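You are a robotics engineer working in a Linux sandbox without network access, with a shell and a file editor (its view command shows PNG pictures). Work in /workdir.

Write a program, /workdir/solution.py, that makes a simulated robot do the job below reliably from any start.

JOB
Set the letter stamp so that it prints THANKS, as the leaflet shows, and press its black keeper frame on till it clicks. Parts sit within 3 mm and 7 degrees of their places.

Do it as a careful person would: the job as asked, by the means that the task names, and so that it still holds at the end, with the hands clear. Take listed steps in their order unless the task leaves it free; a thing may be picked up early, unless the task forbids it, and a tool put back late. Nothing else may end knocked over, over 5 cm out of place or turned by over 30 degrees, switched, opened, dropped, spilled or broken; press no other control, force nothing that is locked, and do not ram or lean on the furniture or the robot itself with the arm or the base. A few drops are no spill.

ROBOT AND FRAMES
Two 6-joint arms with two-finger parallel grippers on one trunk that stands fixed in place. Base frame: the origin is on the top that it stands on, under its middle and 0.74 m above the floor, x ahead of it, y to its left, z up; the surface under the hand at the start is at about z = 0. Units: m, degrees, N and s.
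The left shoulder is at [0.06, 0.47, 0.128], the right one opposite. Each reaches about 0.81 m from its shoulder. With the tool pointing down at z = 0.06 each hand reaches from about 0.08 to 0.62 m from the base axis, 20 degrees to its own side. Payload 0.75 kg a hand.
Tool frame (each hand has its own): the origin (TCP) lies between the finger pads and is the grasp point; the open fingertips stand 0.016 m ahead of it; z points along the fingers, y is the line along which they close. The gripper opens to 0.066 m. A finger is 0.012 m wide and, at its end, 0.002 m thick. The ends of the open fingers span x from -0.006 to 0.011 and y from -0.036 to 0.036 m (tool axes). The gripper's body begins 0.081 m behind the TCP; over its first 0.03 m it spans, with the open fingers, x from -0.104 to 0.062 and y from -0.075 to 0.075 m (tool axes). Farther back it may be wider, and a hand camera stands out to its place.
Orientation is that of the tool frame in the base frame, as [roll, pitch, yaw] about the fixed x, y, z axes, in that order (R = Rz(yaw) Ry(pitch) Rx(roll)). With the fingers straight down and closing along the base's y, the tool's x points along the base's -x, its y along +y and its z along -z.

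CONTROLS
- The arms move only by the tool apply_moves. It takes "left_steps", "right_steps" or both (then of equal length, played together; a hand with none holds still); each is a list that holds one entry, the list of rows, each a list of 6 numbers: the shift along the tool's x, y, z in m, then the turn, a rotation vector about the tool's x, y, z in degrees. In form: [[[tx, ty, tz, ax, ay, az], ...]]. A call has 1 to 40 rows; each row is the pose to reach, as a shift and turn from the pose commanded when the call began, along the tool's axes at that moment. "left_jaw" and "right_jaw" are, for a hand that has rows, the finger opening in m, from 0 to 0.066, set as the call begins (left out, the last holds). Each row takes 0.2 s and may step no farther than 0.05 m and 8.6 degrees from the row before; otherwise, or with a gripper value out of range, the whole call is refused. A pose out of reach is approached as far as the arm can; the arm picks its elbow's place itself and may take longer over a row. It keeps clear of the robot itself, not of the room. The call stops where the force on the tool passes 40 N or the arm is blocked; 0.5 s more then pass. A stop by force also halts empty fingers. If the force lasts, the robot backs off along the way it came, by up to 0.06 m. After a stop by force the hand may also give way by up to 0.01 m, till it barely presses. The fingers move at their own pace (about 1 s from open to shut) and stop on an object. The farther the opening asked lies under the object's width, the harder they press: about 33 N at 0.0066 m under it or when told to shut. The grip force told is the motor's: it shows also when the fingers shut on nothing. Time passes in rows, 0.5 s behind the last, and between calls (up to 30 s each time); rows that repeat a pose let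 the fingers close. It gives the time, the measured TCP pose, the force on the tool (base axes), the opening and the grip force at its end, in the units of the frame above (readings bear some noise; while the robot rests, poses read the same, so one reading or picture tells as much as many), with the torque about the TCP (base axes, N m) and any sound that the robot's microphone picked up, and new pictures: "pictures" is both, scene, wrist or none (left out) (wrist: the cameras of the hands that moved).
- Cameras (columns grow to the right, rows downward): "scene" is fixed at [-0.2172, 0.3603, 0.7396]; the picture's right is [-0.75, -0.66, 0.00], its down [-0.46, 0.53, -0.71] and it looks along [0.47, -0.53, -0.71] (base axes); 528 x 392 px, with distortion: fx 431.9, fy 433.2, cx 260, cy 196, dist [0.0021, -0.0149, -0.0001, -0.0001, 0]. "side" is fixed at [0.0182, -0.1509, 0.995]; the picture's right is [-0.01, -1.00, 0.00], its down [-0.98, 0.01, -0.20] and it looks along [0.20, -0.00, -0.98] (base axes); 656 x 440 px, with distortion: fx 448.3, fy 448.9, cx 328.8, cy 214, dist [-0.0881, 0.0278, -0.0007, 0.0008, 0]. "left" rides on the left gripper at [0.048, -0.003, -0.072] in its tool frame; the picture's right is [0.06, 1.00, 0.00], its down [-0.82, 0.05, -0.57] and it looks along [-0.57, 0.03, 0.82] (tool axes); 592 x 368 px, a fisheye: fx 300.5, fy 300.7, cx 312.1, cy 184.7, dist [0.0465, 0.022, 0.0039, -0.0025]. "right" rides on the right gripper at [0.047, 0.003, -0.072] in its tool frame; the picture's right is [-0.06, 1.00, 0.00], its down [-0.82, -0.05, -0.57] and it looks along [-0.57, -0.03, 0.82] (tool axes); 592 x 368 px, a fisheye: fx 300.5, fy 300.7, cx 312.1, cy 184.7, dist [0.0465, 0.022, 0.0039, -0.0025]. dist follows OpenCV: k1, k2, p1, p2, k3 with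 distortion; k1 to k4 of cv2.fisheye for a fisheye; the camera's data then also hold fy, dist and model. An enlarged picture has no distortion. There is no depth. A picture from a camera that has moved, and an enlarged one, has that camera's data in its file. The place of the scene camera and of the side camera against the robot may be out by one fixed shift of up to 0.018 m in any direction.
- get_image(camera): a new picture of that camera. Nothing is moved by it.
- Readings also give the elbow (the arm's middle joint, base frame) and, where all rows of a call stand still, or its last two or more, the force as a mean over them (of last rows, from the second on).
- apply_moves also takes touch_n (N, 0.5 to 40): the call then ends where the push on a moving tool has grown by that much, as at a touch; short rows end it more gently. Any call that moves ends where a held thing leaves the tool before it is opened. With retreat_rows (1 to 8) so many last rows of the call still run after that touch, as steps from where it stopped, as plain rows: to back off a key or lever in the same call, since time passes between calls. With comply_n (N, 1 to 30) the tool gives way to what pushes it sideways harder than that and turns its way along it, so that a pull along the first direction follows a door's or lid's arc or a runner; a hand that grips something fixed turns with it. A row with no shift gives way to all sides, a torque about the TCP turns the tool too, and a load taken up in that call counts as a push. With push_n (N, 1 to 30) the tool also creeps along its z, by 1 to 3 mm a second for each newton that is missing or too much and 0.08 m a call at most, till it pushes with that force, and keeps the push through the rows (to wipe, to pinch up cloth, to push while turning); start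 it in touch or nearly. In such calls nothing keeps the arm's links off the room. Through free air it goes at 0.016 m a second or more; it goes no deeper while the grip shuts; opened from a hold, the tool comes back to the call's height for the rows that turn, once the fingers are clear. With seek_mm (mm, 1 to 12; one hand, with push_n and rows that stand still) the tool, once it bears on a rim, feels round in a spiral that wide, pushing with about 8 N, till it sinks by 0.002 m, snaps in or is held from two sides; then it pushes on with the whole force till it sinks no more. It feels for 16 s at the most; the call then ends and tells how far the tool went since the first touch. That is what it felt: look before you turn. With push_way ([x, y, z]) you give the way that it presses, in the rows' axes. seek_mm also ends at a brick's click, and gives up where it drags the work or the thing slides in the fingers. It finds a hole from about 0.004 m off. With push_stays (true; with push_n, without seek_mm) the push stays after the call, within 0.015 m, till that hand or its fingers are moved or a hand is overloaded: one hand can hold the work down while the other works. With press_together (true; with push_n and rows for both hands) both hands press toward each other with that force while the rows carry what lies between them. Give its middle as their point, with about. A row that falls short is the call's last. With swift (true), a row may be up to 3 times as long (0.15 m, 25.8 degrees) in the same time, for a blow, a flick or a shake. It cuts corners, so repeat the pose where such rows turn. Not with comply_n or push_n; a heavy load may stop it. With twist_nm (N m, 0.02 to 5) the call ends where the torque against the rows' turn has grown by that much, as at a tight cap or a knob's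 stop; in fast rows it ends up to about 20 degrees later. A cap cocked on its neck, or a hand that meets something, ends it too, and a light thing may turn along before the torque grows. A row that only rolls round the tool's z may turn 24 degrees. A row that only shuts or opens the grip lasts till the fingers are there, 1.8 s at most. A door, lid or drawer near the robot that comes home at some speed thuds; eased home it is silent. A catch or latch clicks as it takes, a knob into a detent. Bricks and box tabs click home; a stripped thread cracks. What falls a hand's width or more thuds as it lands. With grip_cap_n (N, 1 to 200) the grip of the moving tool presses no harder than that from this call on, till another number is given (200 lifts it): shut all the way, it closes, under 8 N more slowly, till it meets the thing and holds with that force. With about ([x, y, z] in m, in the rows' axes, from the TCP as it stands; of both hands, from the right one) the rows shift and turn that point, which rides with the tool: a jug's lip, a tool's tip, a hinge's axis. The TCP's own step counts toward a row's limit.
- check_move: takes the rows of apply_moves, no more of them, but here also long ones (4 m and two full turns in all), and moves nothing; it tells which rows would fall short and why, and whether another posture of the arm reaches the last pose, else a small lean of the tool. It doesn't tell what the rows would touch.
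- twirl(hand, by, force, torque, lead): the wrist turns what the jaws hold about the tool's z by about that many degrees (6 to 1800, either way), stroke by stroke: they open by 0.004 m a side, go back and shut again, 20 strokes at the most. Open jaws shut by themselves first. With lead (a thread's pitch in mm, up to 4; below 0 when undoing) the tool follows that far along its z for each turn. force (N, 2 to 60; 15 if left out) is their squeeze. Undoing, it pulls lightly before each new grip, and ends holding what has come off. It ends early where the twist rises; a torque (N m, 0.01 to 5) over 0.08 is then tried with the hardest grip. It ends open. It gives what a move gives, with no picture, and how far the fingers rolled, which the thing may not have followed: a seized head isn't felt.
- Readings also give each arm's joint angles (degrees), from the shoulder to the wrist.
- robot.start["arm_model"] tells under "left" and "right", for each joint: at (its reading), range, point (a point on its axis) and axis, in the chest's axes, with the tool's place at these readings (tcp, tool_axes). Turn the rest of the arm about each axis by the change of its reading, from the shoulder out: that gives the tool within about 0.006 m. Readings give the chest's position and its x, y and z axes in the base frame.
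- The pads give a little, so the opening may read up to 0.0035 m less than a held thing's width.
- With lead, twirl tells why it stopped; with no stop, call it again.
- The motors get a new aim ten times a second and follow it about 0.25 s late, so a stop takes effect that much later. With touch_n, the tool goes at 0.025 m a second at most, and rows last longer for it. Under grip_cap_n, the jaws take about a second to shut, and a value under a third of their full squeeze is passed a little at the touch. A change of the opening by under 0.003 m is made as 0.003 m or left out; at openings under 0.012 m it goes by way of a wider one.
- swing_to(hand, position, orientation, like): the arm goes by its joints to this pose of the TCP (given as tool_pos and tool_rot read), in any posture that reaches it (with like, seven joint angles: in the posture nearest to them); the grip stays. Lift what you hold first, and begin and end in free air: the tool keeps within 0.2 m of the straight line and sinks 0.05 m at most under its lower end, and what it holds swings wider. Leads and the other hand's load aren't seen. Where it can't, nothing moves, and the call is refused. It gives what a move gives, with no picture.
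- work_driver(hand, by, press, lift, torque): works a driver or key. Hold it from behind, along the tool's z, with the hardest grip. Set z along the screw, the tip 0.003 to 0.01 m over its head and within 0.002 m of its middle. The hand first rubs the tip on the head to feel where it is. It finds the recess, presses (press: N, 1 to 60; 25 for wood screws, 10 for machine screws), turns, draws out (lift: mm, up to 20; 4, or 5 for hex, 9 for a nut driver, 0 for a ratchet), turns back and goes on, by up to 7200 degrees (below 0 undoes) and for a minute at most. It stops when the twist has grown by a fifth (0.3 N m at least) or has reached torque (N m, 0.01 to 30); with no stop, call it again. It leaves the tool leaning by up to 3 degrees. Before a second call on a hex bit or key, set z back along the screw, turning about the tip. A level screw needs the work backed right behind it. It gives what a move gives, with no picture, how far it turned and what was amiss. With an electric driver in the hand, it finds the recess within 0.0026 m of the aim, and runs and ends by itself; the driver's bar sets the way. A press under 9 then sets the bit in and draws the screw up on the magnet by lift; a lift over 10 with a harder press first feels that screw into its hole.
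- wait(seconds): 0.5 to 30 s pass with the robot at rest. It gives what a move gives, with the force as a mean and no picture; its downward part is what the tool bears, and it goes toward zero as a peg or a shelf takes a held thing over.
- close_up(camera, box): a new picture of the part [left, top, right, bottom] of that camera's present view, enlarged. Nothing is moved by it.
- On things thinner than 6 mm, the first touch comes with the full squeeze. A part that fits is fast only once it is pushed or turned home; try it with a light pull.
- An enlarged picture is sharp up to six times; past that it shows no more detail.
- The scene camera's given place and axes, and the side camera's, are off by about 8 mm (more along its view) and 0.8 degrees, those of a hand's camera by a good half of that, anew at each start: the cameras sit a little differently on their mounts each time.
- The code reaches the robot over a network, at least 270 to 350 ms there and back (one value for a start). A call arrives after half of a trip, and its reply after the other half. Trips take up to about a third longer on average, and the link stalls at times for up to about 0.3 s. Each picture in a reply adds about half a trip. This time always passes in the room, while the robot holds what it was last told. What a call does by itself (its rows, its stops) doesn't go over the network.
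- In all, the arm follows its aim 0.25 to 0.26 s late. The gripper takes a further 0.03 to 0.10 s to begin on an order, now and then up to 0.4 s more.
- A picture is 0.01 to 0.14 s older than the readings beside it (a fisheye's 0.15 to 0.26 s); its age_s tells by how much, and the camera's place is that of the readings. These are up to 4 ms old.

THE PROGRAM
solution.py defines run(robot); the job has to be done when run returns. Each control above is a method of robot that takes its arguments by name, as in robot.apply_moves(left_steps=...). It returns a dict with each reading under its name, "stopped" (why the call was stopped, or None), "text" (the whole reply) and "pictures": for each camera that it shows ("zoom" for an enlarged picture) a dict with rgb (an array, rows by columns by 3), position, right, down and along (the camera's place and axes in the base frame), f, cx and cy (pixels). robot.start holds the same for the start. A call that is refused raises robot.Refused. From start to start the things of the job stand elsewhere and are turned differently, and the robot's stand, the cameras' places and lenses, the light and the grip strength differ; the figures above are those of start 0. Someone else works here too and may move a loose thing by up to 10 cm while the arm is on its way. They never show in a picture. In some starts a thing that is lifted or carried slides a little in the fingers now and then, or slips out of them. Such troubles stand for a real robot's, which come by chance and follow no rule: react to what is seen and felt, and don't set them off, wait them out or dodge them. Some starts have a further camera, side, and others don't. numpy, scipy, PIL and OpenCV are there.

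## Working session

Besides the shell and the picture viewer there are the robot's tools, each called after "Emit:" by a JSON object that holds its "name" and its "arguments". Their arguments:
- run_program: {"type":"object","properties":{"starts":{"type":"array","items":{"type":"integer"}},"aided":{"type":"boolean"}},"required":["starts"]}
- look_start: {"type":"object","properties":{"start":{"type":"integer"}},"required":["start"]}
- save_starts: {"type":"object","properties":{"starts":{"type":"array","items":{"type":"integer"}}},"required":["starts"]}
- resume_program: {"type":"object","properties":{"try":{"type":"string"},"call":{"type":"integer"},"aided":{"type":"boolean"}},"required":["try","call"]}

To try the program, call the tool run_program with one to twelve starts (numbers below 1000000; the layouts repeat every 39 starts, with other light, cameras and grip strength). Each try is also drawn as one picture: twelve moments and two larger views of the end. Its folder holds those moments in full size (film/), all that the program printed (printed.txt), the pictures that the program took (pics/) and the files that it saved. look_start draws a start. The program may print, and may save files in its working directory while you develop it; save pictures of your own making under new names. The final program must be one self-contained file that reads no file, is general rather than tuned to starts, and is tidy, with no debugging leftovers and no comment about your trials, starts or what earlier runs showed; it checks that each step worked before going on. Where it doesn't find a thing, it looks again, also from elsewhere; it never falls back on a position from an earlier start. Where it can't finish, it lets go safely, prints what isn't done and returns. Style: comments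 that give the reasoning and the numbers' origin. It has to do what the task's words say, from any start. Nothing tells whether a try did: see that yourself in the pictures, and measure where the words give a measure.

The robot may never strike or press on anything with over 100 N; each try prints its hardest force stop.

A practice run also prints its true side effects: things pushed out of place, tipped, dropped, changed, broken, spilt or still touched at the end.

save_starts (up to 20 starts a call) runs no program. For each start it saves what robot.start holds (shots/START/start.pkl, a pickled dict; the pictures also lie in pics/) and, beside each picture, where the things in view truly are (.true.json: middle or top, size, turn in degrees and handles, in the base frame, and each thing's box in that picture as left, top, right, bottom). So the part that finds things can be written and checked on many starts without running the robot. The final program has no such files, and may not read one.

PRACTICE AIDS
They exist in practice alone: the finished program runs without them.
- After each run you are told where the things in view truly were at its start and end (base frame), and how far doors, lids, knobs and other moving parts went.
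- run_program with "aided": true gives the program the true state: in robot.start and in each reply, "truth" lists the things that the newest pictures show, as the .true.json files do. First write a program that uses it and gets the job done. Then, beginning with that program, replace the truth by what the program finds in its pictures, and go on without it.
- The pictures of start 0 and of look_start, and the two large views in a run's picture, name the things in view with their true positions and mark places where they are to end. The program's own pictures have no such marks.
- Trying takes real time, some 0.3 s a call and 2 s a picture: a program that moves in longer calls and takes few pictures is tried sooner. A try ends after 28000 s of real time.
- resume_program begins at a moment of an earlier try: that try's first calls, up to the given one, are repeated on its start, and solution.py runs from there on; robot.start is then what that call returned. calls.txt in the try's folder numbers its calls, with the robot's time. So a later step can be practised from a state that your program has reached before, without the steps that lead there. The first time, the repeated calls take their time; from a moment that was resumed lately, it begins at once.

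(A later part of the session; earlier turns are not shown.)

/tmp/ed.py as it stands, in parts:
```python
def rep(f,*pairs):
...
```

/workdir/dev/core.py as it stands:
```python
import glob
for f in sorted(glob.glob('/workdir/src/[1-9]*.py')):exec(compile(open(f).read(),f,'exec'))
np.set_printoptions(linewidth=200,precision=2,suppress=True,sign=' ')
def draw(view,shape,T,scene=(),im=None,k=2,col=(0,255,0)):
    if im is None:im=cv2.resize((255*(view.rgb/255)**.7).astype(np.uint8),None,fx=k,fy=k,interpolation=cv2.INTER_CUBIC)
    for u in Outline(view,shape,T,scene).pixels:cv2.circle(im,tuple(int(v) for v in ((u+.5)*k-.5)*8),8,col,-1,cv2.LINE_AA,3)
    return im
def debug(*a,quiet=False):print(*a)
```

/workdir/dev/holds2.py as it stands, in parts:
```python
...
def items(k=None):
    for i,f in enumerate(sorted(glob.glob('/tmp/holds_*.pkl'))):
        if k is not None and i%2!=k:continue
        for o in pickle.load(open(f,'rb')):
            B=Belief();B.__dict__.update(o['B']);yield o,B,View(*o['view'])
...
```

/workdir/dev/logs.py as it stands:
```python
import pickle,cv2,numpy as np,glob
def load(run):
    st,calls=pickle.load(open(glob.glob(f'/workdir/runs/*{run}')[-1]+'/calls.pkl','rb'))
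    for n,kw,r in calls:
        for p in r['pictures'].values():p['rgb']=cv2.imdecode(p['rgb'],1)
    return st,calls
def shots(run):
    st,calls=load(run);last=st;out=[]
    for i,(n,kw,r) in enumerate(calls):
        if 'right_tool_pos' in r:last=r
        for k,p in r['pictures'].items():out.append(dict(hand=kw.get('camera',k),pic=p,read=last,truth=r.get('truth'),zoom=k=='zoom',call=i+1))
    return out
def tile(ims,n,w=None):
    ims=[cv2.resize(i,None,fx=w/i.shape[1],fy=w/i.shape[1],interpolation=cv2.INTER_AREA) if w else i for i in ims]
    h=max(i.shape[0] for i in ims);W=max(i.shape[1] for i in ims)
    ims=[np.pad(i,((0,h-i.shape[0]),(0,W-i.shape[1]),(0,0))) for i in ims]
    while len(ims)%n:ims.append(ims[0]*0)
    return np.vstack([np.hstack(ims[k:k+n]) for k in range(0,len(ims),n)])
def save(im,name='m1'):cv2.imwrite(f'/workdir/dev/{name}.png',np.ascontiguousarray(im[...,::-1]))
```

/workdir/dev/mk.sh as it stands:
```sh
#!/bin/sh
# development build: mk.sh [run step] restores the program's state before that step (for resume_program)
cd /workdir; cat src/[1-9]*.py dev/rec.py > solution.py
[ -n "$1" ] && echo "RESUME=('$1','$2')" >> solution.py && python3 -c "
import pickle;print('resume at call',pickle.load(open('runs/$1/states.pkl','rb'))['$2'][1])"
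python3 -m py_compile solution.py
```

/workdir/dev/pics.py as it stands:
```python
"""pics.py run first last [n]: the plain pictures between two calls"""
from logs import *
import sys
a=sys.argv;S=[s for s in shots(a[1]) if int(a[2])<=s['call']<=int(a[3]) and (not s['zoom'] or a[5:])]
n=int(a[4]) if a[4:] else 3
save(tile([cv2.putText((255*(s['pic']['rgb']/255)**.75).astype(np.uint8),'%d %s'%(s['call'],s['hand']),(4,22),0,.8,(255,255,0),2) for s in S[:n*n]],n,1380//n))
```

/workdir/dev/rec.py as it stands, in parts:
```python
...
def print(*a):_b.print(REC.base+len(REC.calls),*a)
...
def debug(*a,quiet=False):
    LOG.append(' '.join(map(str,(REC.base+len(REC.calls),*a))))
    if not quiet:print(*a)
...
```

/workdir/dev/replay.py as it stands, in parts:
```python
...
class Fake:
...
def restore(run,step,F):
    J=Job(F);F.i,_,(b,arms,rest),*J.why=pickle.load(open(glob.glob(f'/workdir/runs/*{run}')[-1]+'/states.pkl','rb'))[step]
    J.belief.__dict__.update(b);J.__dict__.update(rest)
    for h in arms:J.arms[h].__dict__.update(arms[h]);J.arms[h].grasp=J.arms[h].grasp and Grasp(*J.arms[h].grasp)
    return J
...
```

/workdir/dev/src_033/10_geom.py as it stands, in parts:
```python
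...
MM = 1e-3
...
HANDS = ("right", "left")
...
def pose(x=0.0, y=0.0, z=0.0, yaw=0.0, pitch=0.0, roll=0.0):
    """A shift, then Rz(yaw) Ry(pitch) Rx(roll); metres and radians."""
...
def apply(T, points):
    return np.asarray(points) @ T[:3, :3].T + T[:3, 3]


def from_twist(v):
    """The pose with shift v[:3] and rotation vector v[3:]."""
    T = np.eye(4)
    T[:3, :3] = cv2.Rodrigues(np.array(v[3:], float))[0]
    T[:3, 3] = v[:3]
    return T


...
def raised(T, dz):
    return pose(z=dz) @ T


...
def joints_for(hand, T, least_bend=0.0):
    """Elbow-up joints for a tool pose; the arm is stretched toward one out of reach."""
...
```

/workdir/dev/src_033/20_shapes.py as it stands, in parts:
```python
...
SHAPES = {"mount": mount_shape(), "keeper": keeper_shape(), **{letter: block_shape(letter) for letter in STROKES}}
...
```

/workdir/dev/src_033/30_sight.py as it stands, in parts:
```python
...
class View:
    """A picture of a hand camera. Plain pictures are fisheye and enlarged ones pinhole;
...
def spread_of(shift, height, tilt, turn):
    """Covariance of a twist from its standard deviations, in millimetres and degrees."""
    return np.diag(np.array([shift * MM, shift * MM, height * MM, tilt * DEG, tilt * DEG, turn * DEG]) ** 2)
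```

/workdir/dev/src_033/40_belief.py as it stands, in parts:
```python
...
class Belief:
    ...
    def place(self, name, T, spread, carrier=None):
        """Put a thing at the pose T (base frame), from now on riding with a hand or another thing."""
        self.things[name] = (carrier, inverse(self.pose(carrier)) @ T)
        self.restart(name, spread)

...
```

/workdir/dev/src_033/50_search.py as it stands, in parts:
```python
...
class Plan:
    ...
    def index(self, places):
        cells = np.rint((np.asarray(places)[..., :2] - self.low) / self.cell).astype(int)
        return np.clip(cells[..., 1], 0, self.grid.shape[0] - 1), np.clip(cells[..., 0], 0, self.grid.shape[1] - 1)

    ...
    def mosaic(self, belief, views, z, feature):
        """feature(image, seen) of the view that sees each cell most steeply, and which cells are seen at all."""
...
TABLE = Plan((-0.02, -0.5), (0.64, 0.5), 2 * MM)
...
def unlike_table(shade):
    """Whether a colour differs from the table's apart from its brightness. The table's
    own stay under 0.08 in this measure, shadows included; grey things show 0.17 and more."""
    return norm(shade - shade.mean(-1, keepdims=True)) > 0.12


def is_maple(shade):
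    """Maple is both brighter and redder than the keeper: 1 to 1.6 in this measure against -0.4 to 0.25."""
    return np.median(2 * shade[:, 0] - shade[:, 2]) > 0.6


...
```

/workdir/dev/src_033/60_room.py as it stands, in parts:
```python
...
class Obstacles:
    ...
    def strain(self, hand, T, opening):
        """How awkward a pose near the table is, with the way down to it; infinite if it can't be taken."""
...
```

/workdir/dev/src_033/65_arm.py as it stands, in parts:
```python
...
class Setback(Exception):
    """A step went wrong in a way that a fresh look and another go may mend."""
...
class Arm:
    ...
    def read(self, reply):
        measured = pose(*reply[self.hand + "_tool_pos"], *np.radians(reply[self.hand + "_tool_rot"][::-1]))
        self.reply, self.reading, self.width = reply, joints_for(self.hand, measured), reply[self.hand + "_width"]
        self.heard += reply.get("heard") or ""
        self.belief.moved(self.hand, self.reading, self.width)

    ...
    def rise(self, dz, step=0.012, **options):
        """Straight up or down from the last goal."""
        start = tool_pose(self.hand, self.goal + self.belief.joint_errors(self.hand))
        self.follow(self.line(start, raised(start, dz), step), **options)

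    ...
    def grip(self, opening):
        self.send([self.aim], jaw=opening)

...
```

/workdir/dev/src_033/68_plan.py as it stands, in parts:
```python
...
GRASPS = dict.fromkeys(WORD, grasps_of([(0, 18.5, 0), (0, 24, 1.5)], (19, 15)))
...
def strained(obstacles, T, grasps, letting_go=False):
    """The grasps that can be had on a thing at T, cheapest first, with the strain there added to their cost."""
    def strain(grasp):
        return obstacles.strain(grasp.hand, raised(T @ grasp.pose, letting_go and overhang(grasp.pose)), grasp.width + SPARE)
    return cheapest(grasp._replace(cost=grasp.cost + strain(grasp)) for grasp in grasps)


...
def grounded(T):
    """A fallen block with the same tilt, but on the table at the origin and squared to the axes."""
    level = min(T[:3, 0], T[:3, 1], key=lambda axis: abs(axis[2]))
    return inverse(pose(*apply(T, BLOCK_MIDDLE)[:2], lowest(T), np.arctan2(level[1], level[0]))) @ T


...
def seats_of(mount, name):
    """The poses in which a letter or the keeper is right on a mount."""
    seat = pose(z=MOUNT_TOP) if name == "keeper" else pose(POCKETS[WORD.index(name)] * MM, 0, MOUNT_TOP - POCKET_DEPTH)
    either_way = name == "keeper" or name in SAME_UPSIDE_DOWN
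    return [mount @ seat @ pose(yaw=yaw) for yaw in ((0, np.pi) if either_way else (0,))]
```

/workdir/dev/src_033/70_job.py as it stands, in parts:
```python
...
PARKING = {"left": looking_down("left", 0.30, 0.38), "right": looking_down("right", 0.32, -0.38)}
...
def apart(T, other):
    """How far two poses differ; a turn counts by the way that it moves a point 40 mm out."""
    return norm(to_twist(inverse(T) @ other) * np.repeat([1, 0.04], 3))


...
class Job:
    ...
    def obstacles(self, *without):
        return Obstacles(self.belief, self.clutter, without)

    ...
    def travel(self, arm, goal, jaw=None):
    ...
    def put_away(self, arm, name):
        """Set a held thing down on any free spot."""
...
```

View /workdir/dev/m2.png

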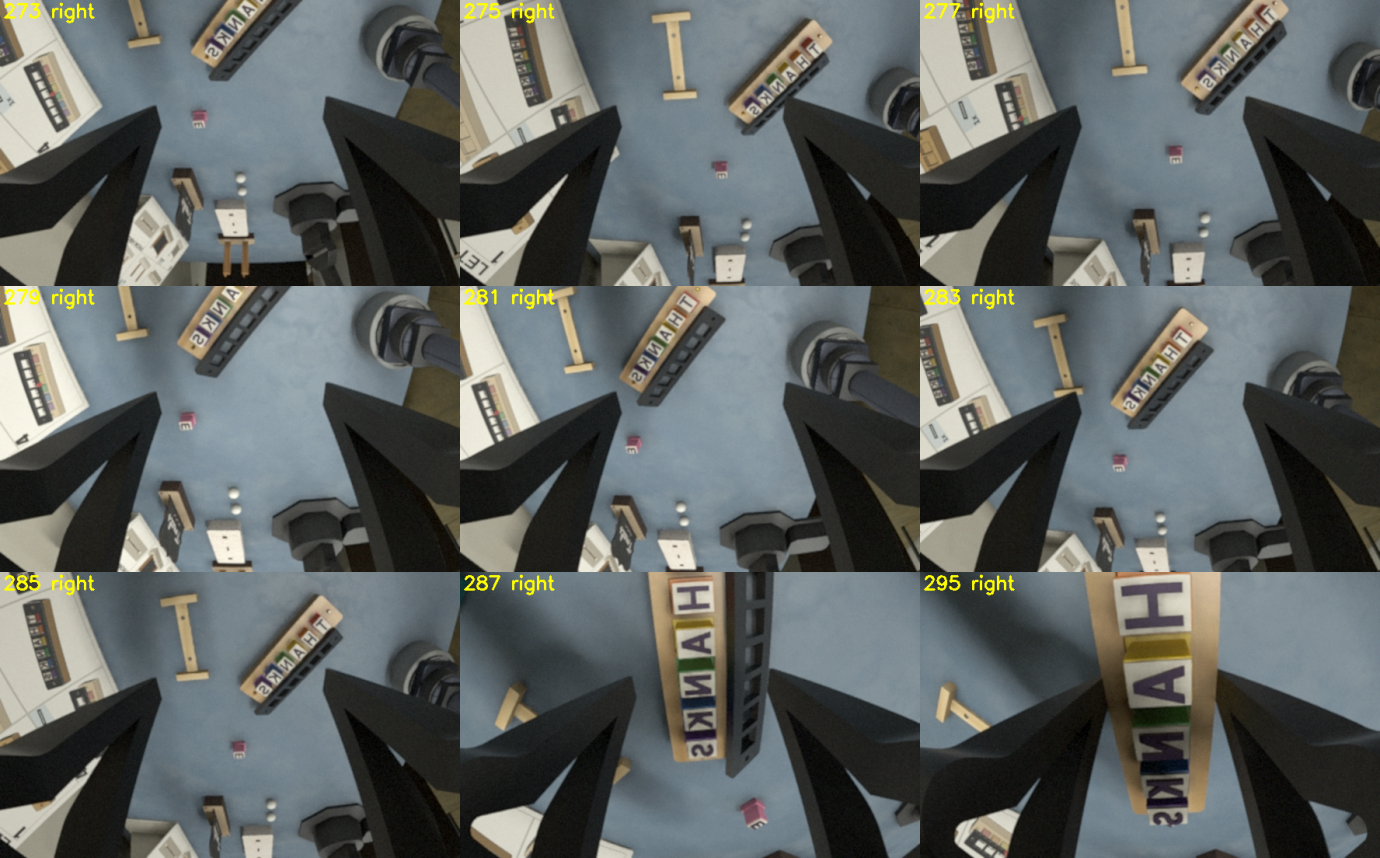

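View /workdir/dev/m1.png

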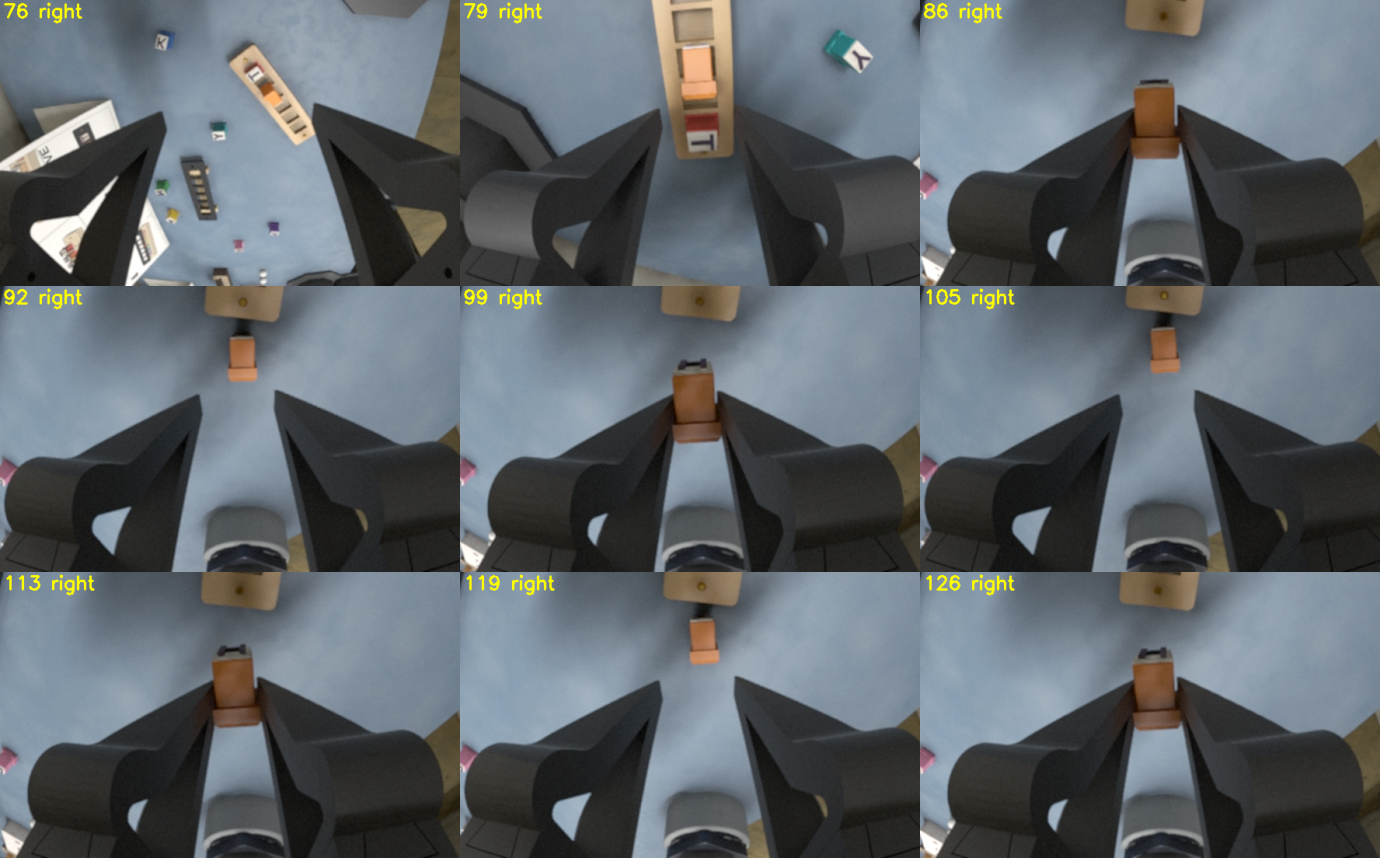

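```bash
cd /workdir; cat dev/ed.py; cat > /tmp/e1.py <<'EOF'
import sys; sys.path.insert(0,'/workdir/dev')
from ed import rep
rep('50_search', '''        rails, beside = (shade[TABLE.index(apply(T, [(x * MM, s * y * MM, 0) for x in range(-70, 71, 5) for s in (-1, 1)]))]
                         for y in (16, 42))
        if unlike_table(beside).mean() < 0.7 and is_maple(rails) == (name == "mount"):
            yield score[cell], T
''', '''        rails, beside = (shade[TABLE.index(apply(T, [[(x * MM, s * y * MM, 0) for x in range(-70, 71, 5)] for s in (-1, 1)]))]
                         for y in (16, 42))
        if unlike_table(beside).mean() < 0.7 and (is_maple(rails) if name == "mount" else not any(map(is_maple, rails))):
            yield score[cell], T
''', 'np.median(2 * shade[:, 0] - shade[:, 2])', 'np.median(2 * shade[..., 0] - shade[..., 2])')
rep('60_room', '''    # The body is a cross:''', '''    points += [(x, s * (opening - SPARE) / MM / 2, 15.5) for x in (-0.3, 9.5) for s in (-1, 1)]      # where the tips close to
    # The body is a cross:''',
 '''TRUNK_RADIUS = 0.032                       # a pole 0.021 m in radius, and a margin
''','''TRUNK_RADIUS = 0.032                       # a pole 0.021 m in radius, and a margin
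SPARE = 11 * MM                            # the fingers open this much wider than a thing
''')
rep('68_plan', '''SPARE = 11 * MM                        # the fingers open this much wider than a thing
''','',
'''    turns, pitches = ([np.eye(4)], (-20, 0, 20)) if T[2, 2] > -0.6 else ([pose(pitch=np.pi / 2), pose(roll=np.pi / 2)], (-50, -40, 40, 50))
''','''    lying, pitches = [squared(T)], (-20, 0, 20)
    if T[2, 2] < -0.6:
        lying, pitches = [squared(T @ pose(pitch=np.pi / 2)), squared(T @ pose(roll=np.pi / 2))], (-50, -40, 40, 50)
''',
'''    targets = [stop @ grounded(T @ turn) for turn in turns for stop in stops]
''','''    targets = [stop @ grounded(flat) for flat in lying for stop in stops]
''',
'''def plan_righting(''','''def squared(T):
    """A tilted block, turned flat onto the side that faces down most."""
    up = max(*np.eye(3), *-np.eye(3), key=lambda axis: T[2, :3] @ axis)
    angle = np.arccos(min(1.0, T[2, :3] @ up))
    return T @ from_twist([0, 0, 0, *np.cross(up, T[2, :3]) / np.sinc(angle / np.pi)])


def plan_righting(''')
rep('65_arm', '''    """A step went wrong in a way that a fresh look and another go may mend."""

''','''    """A step went wrong in a way that a fresh look and another go may mend."""
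    weight = 1


class Blocked(Setback):
    """The arm ran into something, which must not be tried as often."""
    weight = 5

''','''                raise Setback(stopped)
''','''                raise Blocked(stopped) if "force" in stopped or "blocked" in stopped else Setback(stopped)
''')
rep('70_job', '''setback, setbacks + 1
''','''setback, setbacks + setback.weight
''','MOST_SETBACKS = 12    # in one step','MOST_SETBACKS = 12    # in one step, counted by their weights',
'''                debug("rest", belief.pose("keeper")[:3, 3].round(4), belief.pose("keeper")[2, :2].round(2), quiet=True)
''','''                debug("rest", belief.pose("keeper")[:3, 3].round(4), belief.pose("keeper")[2, :2].round(2), quiet=True)
        if "keeper" == self.to_do[0] and min(apart(belief.pose("keeper"), seat) for seat in seats_of(belief.pose("mount"), "keeper")) < 6 * MM:
            belief.place("keeper", belief.pose("keeper"), spread_of(1, 3, 3, 1), "mount")      # it has fallen into place
''',
('''    def finish(self):''','''self.travel(arm, PARKING[arm.hand])
'''),'''    def abandon(self, arm, name):
        """Lower a held thing where it is, till it touches or is down, and let go."""
        belief = self.belief
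        bottom = apply(belief.pose(name), np.vstack(SHAPES[name].corners))[:, 2].min()
        with suppress(Setback):
            arm.rise(-bottom, step=0.004, touch_n=15)      # the joints' friction alone may read up to that
        belief.place(name, belief.pose(name), spread_of(4, 4, 10, 10))
        with suppress(Setback):
            arm.grip(arm.grasp.width + SPARE)
            arm.rise(0.05)

    def finish(self):
        """Set down whatever is still held, and take the hands well clear."""
        for arm in self.arms.values():
            for name in arm.held:
                with suppress(Setback, Unfinished):
                    self.put_away(arm, name)
            for name in arm.held:
                self.abandon(arm, name)
            with suppress(Setback):
                self.travel(arm, PARKING[arm.hand])
''')
EOF
python3 /tmp/e1.py; sed -n '/def finish/,$p' src/70_job.py; grep -h "stopped" runs/*/printed.txt | sed 's/[0-9]\+/N/g' | cut -c1-150 | sort | uniq -c | sort -rn | head -20
```

```text
def rep(f,*pairs):
    p='/workdir/src/'+f+'.py';s=open(p).read()
    for a,b in zip(pairs[::2],pairs[1::2]):
        if isinstance(a,tuple):
            i=s.index(a[0]);j=s.index(a[1],i) if a[1] else len(s);s=s[:i]+b+s[j:]
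        else:
            assert s.count(a)==1,(f,a,s.count(a));s=s.replace(a,b)
    open(p,'w').write(s)
    def finish(self):
        """Set down whatever is still held, and take the hands well clear."""
        for arm in self.arms.values():
            for name in arm.held:
                with suppress(Setback, Unfinished):
                    self.put_away(arm, name)
            for name in arm.held:
                self.abandon(arm, name)
            with suppress(Setback):
                self.travel(arm, PARKING[arm.hand])
self.travel(arm, PARKING[arm.hand])


def run(robot):
    job = Job(robot)
    try:
        job.work()
        print("The stamp is set and its keeper has clicked.")
    except Unfinished as why:
        print(f"Stopped, as {why}. Not done: {', '.join(job.to_do)}.")
    job.finish()
     12 N # apply_moves {'stopped in row N (right hand)': 'the force on the tool passed its limit at N N (the readings are from after the stop); the commanded
      9 N keeper: stopped in row N (right hand): the force on the tool passed its limit at N N (the readings are from after the stop); the commanded pose is n
      4 ['stopped', 'text', 'taken', 'truth', 'pictures']
      3 N keeper: stopped in row N (right hand): the held thing left the tool; the commanded pose is now the measured one
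      2 N # apply_moves {'stopped in row N (right hand)': 'the held thing left the tool; the commanded pose is now the measured one'}
      2 N # apply_moves {'heard': 'thud', 'stopped in row N (right hand)': 'the held thing left the tool; the commanded pose is now the measured one'}
      1 dict_keys(['stopped', 'text', 'N.N times; it has an f, cx and cy of its own', 'truth', 'pictures'])
      1 N T: stopped in row N (right hand): the held thing left the tool; the commanded pose is now the measured one
      1     N apply_moves {'stopped': 'stopped in row N (right hand): the arm was blocked (upper arm on something outside); the commanded pose is now the meas
```

```bash
cd /workdir; python3 - <<'EOF'
import sys; sys.path.insert(0,'/workdir/dev')
from ed import rep
rep('70_job','''])
self.travel(arm, PARKING[arm.hand])
''','''])
''','if "keeper" == self.to_do[0] and min(apart(belief.pose("keeper"), seat) for seat in seats_of(belief.pose("mount"), "keeper")) < 6 * MM:\n            belief.place("keeper", belief.pose("keeper"), spread_of(1, 3, 3, 1), "mount")      # it has fallen into place',
'T = belief.pose("keeper")\n        if "mount" in belief.things and min(apart(T, seat) for seat in seats_of(belief.pose("mount"), "keeper")) < 6 * MM:\n            belief.place("keeper", T, spread_of(1, 3, 3, 1), "mount")      # it has fallen into place')
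EOF
grep -l "T: stopped in row" runs/*/printed.txt; python3 -c "
import pickle
for s in (159,162,184):print(s,list(pickle.load(open('runs/034_start%d/states.pkl'%s,'rb'))))"; sh dev/mk.sh 034_start162 r250
```

```text
runs/026_start154/printed.txt
159 ['survey', 'T', 'H', 'r60']
162 ['survey', 'T', 'H', 'r61', 'A', 'N', 'K', 'r175', 'S', 'keeper', 'r250', 'r277']
184 ['survey', 'T', 'H', 'r63', 'A', 'N', 'K', 'r174', 'S', 'keeper', 'r268', 'r296', 'r300', 'r306', 'r308', 'r324', 'r331', 'r338', 'r345', 'r352', 'r359', 'r366']
resume at call 250
```

Emit:
{"name": "resume_program", "arguments": {"try": "034_start162", "call": 250}}

```text
start 162: the program ran to its end; ended at 881 s after 49 calls; force stops 0; side effects: none; picture: runs/035_start162/film.png
truly, at the start (base frame, m): maple stamp mount middle [0.151, -0.054, 0.016], turned -70.0 degrees; red letter block middle [0.282, -0.262, 0.015], turned -112.0 degrees; orange letter block middle [0.22, -0.339, 0.015], turned -10.0 degrees; yellow letter block middle [0.274, -0.144, 0.015], turned 35.0 degrees; green letter block middle [0.233, -0.071, 0.015], turned 62.0 degrees; blue letter block middle [0.21, -0.231, 0.015], turned 6.0 degrees; purple letter block middle [0.235, -0.005, 0.015], turned -85.0 degrees; black keeper frame middle [0.36, -0.06, 0.015], turned -90.0 degrees; treats chalkboard middle [0.375, 0.37, 0.072], turned -90.0 degrees; terrazzo sign foot middle [0.28, 0.54, 0.016], turned -90.0 degrees; white ball finial middle [0.245, 0.38, 0.011], turned -90.0 degrees; leaflet middle [0.594, 0.63, 0.133], turned -90.0 degrees; white ball finial middle [0.245, 0.322, 0.011], turned -90.0 degrees; grooved post middle [0.317, 0.725, 0.08], turned 0.0 degrees; grooved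 post middle [0.253, 0.725, 0.08], turned 0.0 degrees; teal letter block middle [0.303, -0.2, 0.015], turned -90.0 degrees
truly, at the end (base frame, m): maple stamp mount middle [0.15, -0.055, 0.016], turned -70.0 degrees; red letter block middle [0.131, -0.004, 0.031], turned 110.0 degrees; orange letter block middle [0.139, -0.024, 0.031], turned 110.0 degrees; yellow letter block middle [0.146, -0.045, 0.031], turned 110.0 degrees; green letter block middle [0.154, -0.065, 0.031], turned -70.0 degrees; blue letter block middle [0.161, -0.086, 0.031], turned 109.0 degrees; purple letter block middle [0.169, -0.107, 0.031], turned 109.0 degrees; black keeper frame middle [0.151, -0.055, 0.029], turned -70.0 degrees; treats chalkboard middle [0.375, 0.37, 0.072], turned -90.0 degrees; pink letter block middle [0.303, 0.14, 0.015], turned -90.0 degrees; white ball finial middle [0.245, 0.322, 0.011], turned -90.0 degrees; white ball finial middle [0.245, 0.38, 0.011], turned -90.0 degrees; teal letter block middle [0.303, -0.2, 0.015], turned -90.0 degrees; terrazzo sign foot middle [0.28, 0.54, 0.016], turned -90.0 degrees; leaflet middle [0.553, -0.137, 0.133], turned -73.0 degrees
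tion.py", line 1921, in _init2 | w=globals()[why[0][0]]('x');w.__dict__.update(why[0][1]);REC.states['r0']=(0,REC.base,_state(J),why[0]);J.recover(w) | File "solution.py", line 1914, in _rec2 | _rec(J,why) | File "solution.py", line 1816, in recover | self.search(why.name, why.fallen) | File "solution.py", line 1494, in search | raise Unfinished(f"{name} can't be found") | <run_path>.Unfinished: keeper can't be found
```

```bash
cd /workdir/dev; cat replay.py fits.py | head -70; python3 pics.py 035_start162 0 12 2
```

```text
from sv import *
import core,copy
class End(BaseException):pass
class Fake:
    class Refused(Exception):pass
    def __init__(s,run,stop=10**9):s.start,s.calls=load(run);s.i=0;s.stop=min(stop,len(s.calls))
    def __getattr__(s,n):
        def f(**kw):
            if s.i>=s.stop:raise End
            m,k,r=s.calls[s.i];s.i+=1
            if m!=n or ('pictures' in kw)!=('pictures' in k):print('diverged at',s.i,m,n);raise End
            return r
        return f
CUR=[None,None]
def restore(run,step,F):
    J=Job(F);F.i,_,(b,arms,rest),*J.why=pickle.load(open(glob.glob(f'/workdir/runs/*{run}')[-1]+'/states.pkl','rb'))[step]
    J.belief.__dict__.update(b);J.__dict__.update(rest)
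    for h in arms:J.arms[h].__dict__.update(arms[h]);J.arms[h].grasp=J.arms[h].grasp and Grasp(*J.arms[h].grasp)
    return J
def play(run,step=None,stop=10**9,one=False):
    F=Fake(run,stop);J=restore(run,step,F) if step else Job(F);CUR[:]=J,F
    try:
        if step and J.why:
            w=getattr(core,J.why[0][0])('x');w.__dict__.update(J.why[0][1]);J.recover(w)
        J.do(J.to_do[0]) if one else J.work()
    except End:pass
    except Exception as e:
        import traceback;print('EXC',traceback.format_exc()[-400:])
    return J,F
U=np.array([MM,MM,MM,DEG,DEG,DEG])

def state_of(J):
    arms={h:{k:({a:b for a,b in v.items() if a!='pictures'} if k=='reply' else tuple(v) if k=='grasp' and v else v) for k,v in A.__dict__.items() if k not in('robot','belief')} for h,A in J.arms.items()}
    return copy.deepcopy((J.belief.__dict__,arms,{k:v for k,v in J.__dict__.items() if k not in('robot','belief','arms')}))
def restate(run):
    S={};do=Job.do
    def do2(J,step):S.setdefault(step,(CUR[1].i,CUR[1].i,state_of(J)));do(J,step)
    Job.do=do2;play(run);Job.do=do
    pickle.dump(S,open(glob.glob(f'/workdir/runs/*{run}')[-1]+'/states.pkl','wb'));return {k:v[0] for k,v in S.items()}
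"""fits.py run step stop name [first]: draw the fits of a thing"""
from replay import *
import core,sys
def fits(run,step,stop,names,first=0,quiet=True):
    out=[];f0=Belief.fit
    if quiet:core.debug=lambda *a,**k:None
    def fit(B,view,name,slack=0):
        f=f0(B,view,name,slack)
        if name in names and CUR[1].i>=first:out.append((CUR[1].i,name,view,f,B.seen_from(view,name),B.shape(name,view),B.scene(view,name),copy.deepcopy(B)))
        return f
    Belief.fit=fit;play(run,step,stop);Belief.fit=f0
    return out
def show(o,k=1.5):
    i,name,view,f,E,shape,scene,B=o
    im=draw(view,shape,E,scene,k=k,col=(255,0,0))
    if f.share:draw(view,shape,f.pose,scene,im,k=k)
    t='%d %s '%(i,name)+('share %.2f sur %.0f'%(f.share,f.surprise))
    return cv2.putText(im,t,(4,18),0,.6,(255,255,0),2)
if __name__=='__main__':
    a=sys.argv;O=fits(a[1],a[2] if a[2]!='-' else None,int(a[3]),a[4].split(','),int(a[5]) if a[5:] else 0)
    for o in O:print(o[0],o[1],'%.2f %.0f'%(o[3].share,o[3].surprise),o[3].share and (to_twist(inverse(o[4])@o[3].pose)/U).round(1))
    save(tile([show(o) for o in O[:4]],2,760))
```

View /workdir/dev/m1.png

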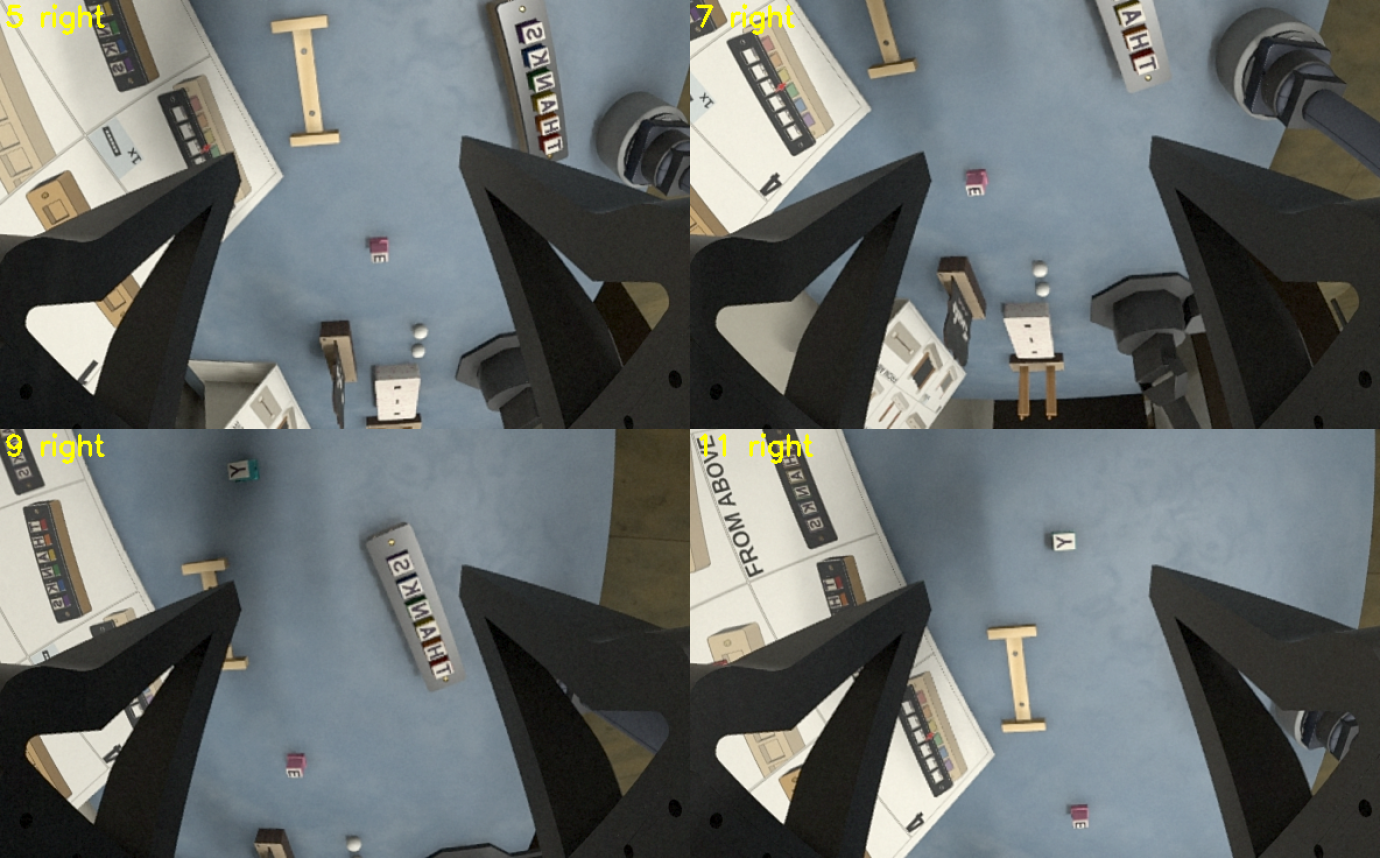

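```bash
cd /workdir/dev; cat core.py | head -12; cat > /tmp/c3.py <<'EOF'
import sys; sys.path.insert(0,'/workdir/dev')
from replay import *
import core
core.debug=lambda *a,**k:None
def views_of(F,a,b):
    V=[]
    for n,k,r in F.calls[a:b]:
        for h,p in r.get('pictures',{}).items():
            if h in HANDS and h+'_steps' in k:
                q=joints_for(h,pose(*r[h+'_tool_pos'],*np.radians(r[h+'_tool_rot'][::-1])))
                V.append(View(h,p,q,r[h+'_width']))
    return V
def meas(B,V,name,T=None):
    T=B.pose(name) if T is None else T
    sh=TABLE.mosaic(B,V,T[2,3]+(0.025 if name=='mount' else .006),shades)[0]
    r=sh[TABLE.index(apply(T,[[(x*MM,s*16*MM,0) for x in range(-70,71,5)] for s in(-1,1)]))]
    return np.r_[np.median(r[...,0]-r[...,2],1),np.median(2*r[...,0]-r[...,2],1)]
R={'mount':[],'keeper':[]}
for run in sorted(glob.glob('/workdir/runs/03[0-3]_*')):
    F=Fake(run.split('/')[-1]);J=restore(run.split('/')[-1],'T',F);V=views_of(F,0,F.i)
    for n in R:R[n].append(meas(J.belief,V,n))
for n in R:print(n,np.percentile(np.array(R[n]).reshape(-1,2,2).transpose(1,0,2).reshape(2,-1),[0,3,50,97,100],axis=1).T.round(2))
F=Fake('035_start162');J=restore('035_start162','r0',F)
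for V in views_of(F,0,49):
    m=meas(J.belief,[V],'keeper',raised(J.belief.pose('mount'),.025))
    if m.all():print(m.round(2))
EOF
python3 /tmp/c3.py
```

```text
import glob
for f in sorted(glob.glob('/workdir/src/[1-9]*.py')):exec(compile(open(f).read(),f,'exec'))
np.set_printoptions(linewidth=200,precision=2,suppress=True,sign=' ')
def draw(view,shape,T,scene=(),im=None,k=2,col=(0,255,0)):
    if im is None:im=cv2.resize((255*(view.rgb/255)**.7).astype(np.uint8),None,fx=k,fy=k,interpolation=cv2.INTER_CUBIC)
    for u in Outline(view,shape,T,scene).pixels:cv2.circle(im,tuple(int(v) for v in ((u+.5)*k-.5)*8),8,col,-1,cv2.LINE_AA,3)
    return im
def debug(*a,quiet=False):print(*a)
mount [[ 0.46  0.54  0.67  0.82  0.88]
 [ 1.05  1.15  1.42  1.63  1.65]]
keeper [[ 0.2   0.2   0.22  0.25  0.25]
 [-0.73 -0.67 -0.4   0.    0.05]]
[ 0.24  0.21  0.27 -0.02]
[ 0.26  0.25  0.29  0.68]
[ 0.27  0.23 -0.09  0.08]
[ 0.22  0.15 -0.18 -0.15]
[ 0.25  0.33 -0.16  0.2 ]
[ 0.26  0.33 -0.36  0.68]
[ 0.26  0.34 -0.55  0.59]
[ 0.22  0.31 -0.64  0.42]
[ 0.25  0.32 -0.1   0.48]
[ 0.27  0.26 -0.19  0.2 ]
[ 0.26  0.34 -0.48  0.65]
```

```bash
cd /workdir; python3 - <<'EOF'
import sys; sys.path.insert(0,'/workdir/dev')
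from ed import rep
rep('50_search','1 to 1.6 in this measure against -0.4 to 0.25.','1.5 to 2.5 in this measure against -0.5 to 1, glare included.',
'np.median(2 * shade[..., 0] - shade[..., 2]) > 0.6','np.median(3 * shade[..., 0] - 2 * shade[..., 2]) > 1.25')
EOF
sed -i 's/np.median(2\*r\[...,0\]-r\[...,2\],1)/np.median(3*r[...,0]-2*r[...,2],1)/' /tmp/c3.py; python3 /tmp/c3.py | head -4;  sh dev/mk.sh 034_start162 r250
```

```text
mount [[ 0.46  0.54  0.67  0.82  0.88]
 [ 1.51  1.81  2.14  2.35  2.45]]
keeper [[ 0.2   0.2   0.22  0.25  0.25]
 [-0.49 -0.45 -0.19  0.22  0.27]]
resume at call 250
```

Emit:
{"name": "resume_program", "arguments": {"try": "034_start162", "call": 250}}

```text
start 162: the program ran to its end; ended at 653 s after 22 calls; force stops 0; side effects: none; picture: runs/036_start162/film.png
truly, at the start (base frame, m): maple stamp mount middle [0.151, -0.054, 0.016], turned -70.0 degrees; red letter block middle [0.282, -0.262, 0.015], turned -112.0 degrees; orange letter block middle [0.22, -0.339, 0.015], turned -10.0 degrees; yellow letter block middle [0.274, -0.144, 0.015], turned 35.0 degrees; green letter block middle [0.233, -0.071, 0.015], turned 62.0 degrees; blue letter block middle [0.21, -0.231, 0.015], turned 6.0 degrees; purple letter block middle [0.235, -0.005, 0.015], turned -85.0 degrees; black keeper frame middle [0.36, -0.06, 0.015], turned -90.0 degrees; treats chalkboard middle [0.375, 0.37, 0.072], turned -90.0 degrees; terrazzo sign foot middle [0.28, 0.54, 0.016], turned -90.0 degrees; white ball finial middle [0.245, 0.38, 0.011], turned -90.0 degrees; leaflet middle [0.594, 0.63, 0.133], turned -90.0 degrees; white ball finial middle [0.245, 0.322, 0.011], turned -90.0 degrees; grooved post middle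 [0.317, 0.725, 0.08], turned 0.0 degrees; grooved post middle [0.253, 0.725, 0.08], turned 0.0 degrees; teal letter block middle [0.303, -0.2, 0.015], turned -90.0 degrees
truly, at the end (base frame, m): maple stamp mount middle [0.15, -0.055, 0.016], turned -70.0 degrees; red letter block middle [0.131, -0.004, 0.031], turned 110.0 degrees; orange letter block middle [0.139, -0.024, 0.031], turned 110.0 degrees; yellow letter block middle [0.146, -0.045, 0.031], turned 110.0 degrees; green letter block middle [0.154, -0.065, 0.031], turned -70.0 degrees; blue letter block middle [0.161, -0.086, 0.031], turned 109.0 degrees; purple letter block middle [0.169, -0.107, 0.031], turned 109.0 degrees; black keeper frame middle [0.15, -0.055, 0.029], turned -70.0 degrees; treats chalkboard middle [0.375, 0.37, 0.072], turned -90.0 degrees; white ball finial middle [0.245, 0.38, 0.011], turned -90.0 degrees; white ball finial middle [0.245, 0.322, 0.011], turned -90.0 degrees; terrazzo sign foot middle [0.28, 0.54, 0.016], turned -90.0 degrees; teal letter block middle [0.303, -0.2, 0.015], turned -90.0 degrees; pink letter block middle [0.303, 0.14, 0.015], turned -90.0 degrees; leaflet middle [0.553, -0.137, 0.133], turned -73.0 degrees; grooved post middle [0.317, 0.725, 0.08], turned 0.0 degrees
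267 bar keeper [ 0.1549 -0.0529  0.0239] 1.0
270 Stopped, as the keeper would not click. Not done: click.
```

```bash
cd /workdir; python3 - <<'EOF'
import sys; sys.path.insert(0,'/workdir/dev')
from ed import rep
rep('60_room','''    points += [(x, s * (opening - SPARE) / MM / 2, 15.5) for x in (-0.3, 9.5) for s in (-1, 1)]      # where the tips close to
''','','''SPARE = 11 * MM                            # the fingers open this much wider than a thing
''','')
rep('68_plan','''[9.5, 0, 15.5]]) * MM
''','''[9.5, 0, 15.5]]) * MM
SPARE = 11 * MM                        # the fingers open this much wider than a thing
''','''def best_leg(''','''def grips(obstacles, T, grasps):
    """The same, less those in which the fingers would also close on something else, as on the mount under the keeper."""
    return [grasp for grasp in strained(obstacles, T, grasps) if obstacles.strain(grasp.hand, T @ grasp.pose, grasp.width) < np.inf]


def best_leg(''')
rep('70_job','grasps = held or strained(obstacles, belief.pose(name), GRASPS[name])','grasps = held or grips(obstacles, belief.pose(name), GRASPS[name])')
EOF
sh dev/mk.sh 034_start162 r250
```

```text
resume at call 250
```

Emit:
{"name": "resume_program", "arguments": {"try": "034_start162", "call": 250}}

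```text
start 162: the program ran to its end; ended at 676 s after 34 calls; force stops 0; side effects: none; picture: runs/037_start162/film.png
truly, at the start (base frame, m): maple stamp mount middle [0.151, -0.054, 0.016], turned -70.0 degrees; red letter block middle [0.282, -0.262, 0.015], turned -112.0 degrees; orange letter block middle [0.22, -0.339, 0.015], turned -10.0 degrees; yellow letter block middle [0.274, -0.144, 0.015], turned 35.0 degrees; green letter block middle [0.233, -0.071, 0.015], turned 62.0 degrees; blue letter block middle [0.21, -0.231, 0.015], turned 6.0 degrees; purple letter block middle [0.235, -0.005, 0.015], turned -85.0 degrees; black keeper frame middle [0.36, -0.06, 0.015], turned -90.0 degrees; treats chalkboard middle [0.375, 0.37, 0.072], turned -90.0 degrees; terrazzo sign foot middle [0.28, 0.54, 0.016], turned -90.0 degrees; white ball finial middle [0.245, 0.38, 0.011], turned -90.0 degrees; leaflet middle [0.594, 0.63, 0.133], turned -90.0 degrees; white ball finial middle [0.245, 0.322, 0.011], turned -90.0 degrees; grooved post middle [0.317, 0.725, 0.08], turned 0.0 degrees; grooved post middle [0.253, 0.725, 0.08], turned 0.0 degrees; teal letter block middle [0.303, -0.2, 0.015], turned -90.0 degrees
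truly, at the end (base frame, m): maple stamp mount middle [0.15, -0.055, 0.016], turned -70.0 degrees; red letter block middle [0.131, -0.004, 0.031], turned 110.0 degrees; orange letter block middle [0.139, -0.024, 0.031], turned 110.0 degrees; yellow letter block middle [0.146, -0.045, 0.031], turned 110.0 degrees; green letter block middle [0.154, -0.065, 0.031], turned -70.0 degrees; blue letter block middle [0.162, -0.086, 0.031], turned 109.0 degrees; purple letter block middle [0.169, -0.107, 0.031], turned 110.0 degrees; black keeper frame middle [0.15, -0.055, 0.028], turned -70.0 degrees; treats chalkboard middle [0.375, 0.37, 0.072], turned -90.0 degrees; white ball finial middle [0.245, 0.38, 0.011], turned -90.0 degrees; white ball finial middle [0.245, 0.322, 0.011], turned -90.0 degrees; terrazzo sign foot middle [0.28, 0.54, 0.016], turned -90.0 degrees; teal letter block middle [0.303, -0.2, 0.015], turned -90.0 degrees; pink letter block middle [0.303, 0.14, 0.015], turned -90.0 degrees; leaflet middle [0.553, -0.137, 0.133], turned -73.0 degrees; grooved post middle [0.317, 0.725, 0.08], turned 0.0 degrees
267 bar keeper [ 0.1548 -0.0518  0.0252] 0.8
279 # apply_moves {'heard': 'snap'}
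280 pressed right 0.004 25 [0.5, 2.8, 27.6]
282 The stamp is set and its keeper has clicked.
```

```bash
cd /workdir; sh dev/mk.sh 034_start159 r60
```

```text
resume at call 60
```

Emit:
{"name": "resume_program", "arguments": {"try": "034_start159", "call": 60}}

```text
start 159: the program ran to its end; ended at 672 s after 210 calls; force stops 0; side effects: none; picture: runs/038_start159/film.png
truly, at the start (base frame, m): maple stamp mount middle [0.212, -0.251, 0.016], turned -56.0 degrees; red letter block middle [0.181, 0.141, 0.015], turned -105.0 degrees; orange letter block middle [0.293, -0.001, 0.015], turned 153.0 degrees; yellow letter block middle [0.44, 0.011, 0.015], turned -142.0 degrees; green letter block middle [0.435, -0.08, 0.015], turned 94.0 degrees; blue letter block middle [0.359, -0.348, 0.015], turned -24.0 degrees; purple letter block middle [0.216, 0.069, 0.015], turned -105.0 degrees; black keeper frame middle [0.36, -0.06, 0.015], turned -90.0 degrees; pink letter block middle [0.303, 0.14, 0.015], turned -90.0 degrees; teal letter block middle [0.303, -0.2, 0.015], turned -90.0 degrees; leaflet middle [0.582, -0.063, 0.133], turned -92.0 degrees; white ball finial middle [0.245, 0.322, 0.011], turned -90.0 degrees; treats chalkboard middle [0.375, 0.37, 0.072], turned -90.0 degrees; white ball finial middle [0.245, 0.38, 0.011], turned -90.0 degrees
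truly, at the end (base frame, m): maple stamp mount middle [0.213, -0.252, 0.016], turned -56.0 degrees; red letter block middle [0.243, -0.298, 0.031], turned -56.0 degrees; orange letter block middle [0.231, -0.28, 0.031], turned -57.0 degrees; yellow letter block middle [0.219, -0.262, 0.031], turned -57.0 degrees; green letter block middle [0.207, -0.243, 0.031], turned 124.0 degrees; blue letter block middle [0.194, -0.225, 0.031], turned -56.0 degrees; purple letter block middle [0.182, -0.206, 0.031], turned 124.0 degrees; black keeper frame middle [0.213, -0.252, 0.028], turned 124.0 degrees; treats chalkboard middle [0.375, 0.37, 0.072], turned -90.0 degrees; white ball finial middle [0.245, 0.38, 0.011], turned -90.0 degrees; white ball finial middle [0.245, 0.322, 0.011], turned -90.0 degrees; terrazzo sign foot middle [0.28, 0.54, 0.016], turned -90.0 degrees; teal letter block middle [0.303, -0.2, 0.015], turned -90.0 degrees; pink letter block middle [0.303, 0.14, 0.015], turned -90.0 degrees; grooved post middle [0.317, 0.725, 0.08], turned 0.0 degrees; grooved post middle [0.253, 0.725, 0.08], turned 0.0 degrees
77 fallen H 4 0.92 (array([ 0.2261, -0.264 ,  0.0343]), array([-0.5 ,  0.73, -0.46]))
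90 H right 10.6 [ 0.15 -0.16  0.  ]
130 A right 2.4 
143 slide [ 1.2  0.1 -2.2 -0.2  0.4 -0.2]
265 # apply_moves {'heard': 'snap'}
266 pressed right 0.004 33 [-0.8, -0.7, 23.7]
268 The stamp is set and its keeper has clicked.
```

```bash
cd /workdir; sh dev/mk.sh 034_start184 r268
```

```text
resume at call 268
```

Emit:
{"name": "resume_program", "arguments": {"try": "034_start184", "call": 268}}

```text
start 184: the program ran to its end; ended at 761 s after 47 calls; force stops 0; side effects: none; picture: runs/039_start184/film.png
truly, at the start (base frame, m): maple stamp mount middle [0.221, -0.036, 0.016], turned 49.0 degrees; red letter block middle [0.321, 0.063, 0.015], turned -65.0 degrees; orange letter block middle [0.43, -0.138, 0.015], turned -139.0 degrees; yellow letter block middle [0.346, 0.113, 0.015], turned 169.0 degrees; green letter block middle [0.347, -0.203, 0.015], turned -153.0 degrees; blue letter block middle [0.417, 0.045, 0.015], turned -7.0 degrees; purple letter block middle [0.171, -0.162, 0.015], turned -79.0 degrees; black keeper frame middle [0.36, -0.06, 0.015], turned -90.0 degrees; pink letter block middle [0.303, 0.14, 0.015], turned -90.0 degrees; teal letter block middle [0.303, -0.2, 0.015], turned -90.0 degrees; leaflet middle [0.601, -0.096, 0.133], turned -84.0 degrees; white ball finial middle [0.245, 0.322, 0.011], turned -90.0 degrees; treats chalkboard middle [0.375, 0.37, 0.072], turned -90.0 degrees; white ball finial middle [0.245, 0.38, 0.011], turned -90.0 degrees
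truly, at the end (base frame, m): maple stamp mount middle [0.222, -0.036, 0.016], turned 49.0 degrees; red letter block middle [0.186, -0.078, 0.031], turned -131.0 degrees; orange letter block middle [0.2, -0.06, 0.031], turned 49.0 degrees; yellow letter block middle [0.215, -0.044, 0.031], turned -131.0 degrees; green letter block middle [0.229, -0.028, 0.031], turned -131.0 degrees; blue letter block middle [0.244, -0.011, 0.031], turned -131.0 degrees; purple letter block middle [0.258, 0.006, 0.031], turned -131.0 degrees; black keeper frame middle [0.208, 0.001, 0.016], turned 49.0 degrees; treats chalkboard middle [0.375, 0.37, 0.072], turned -90.0 degrees; white ball finial middle [0.245, 0.38, 0.011], turned -90.0 degrees; white ball finial middle [0.245, 0.322, 0.011], turned -90.0 degrees; terrazzo sign foot middle [0.28, 0.54, 0.016], turned -90.0 degrees; teal letter block middle [0.303, -0.2, 0.015], turned -90.0 degrees; pink letter block middle [0.303, 0.14, 0.015], turned -90.0 degrees; grooved post middle [0.317, 0.725, 0.08], turned 0.0 degrees; grooved post middle [0.253, 0.725, 0.08], turned 0.0 degrees
289 bar keeper [ 0.5598 -0.2064  0.0219] 21.2
313 Stopped, as there is no way to bring keeper to its place. Not done: keeper, click.
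```

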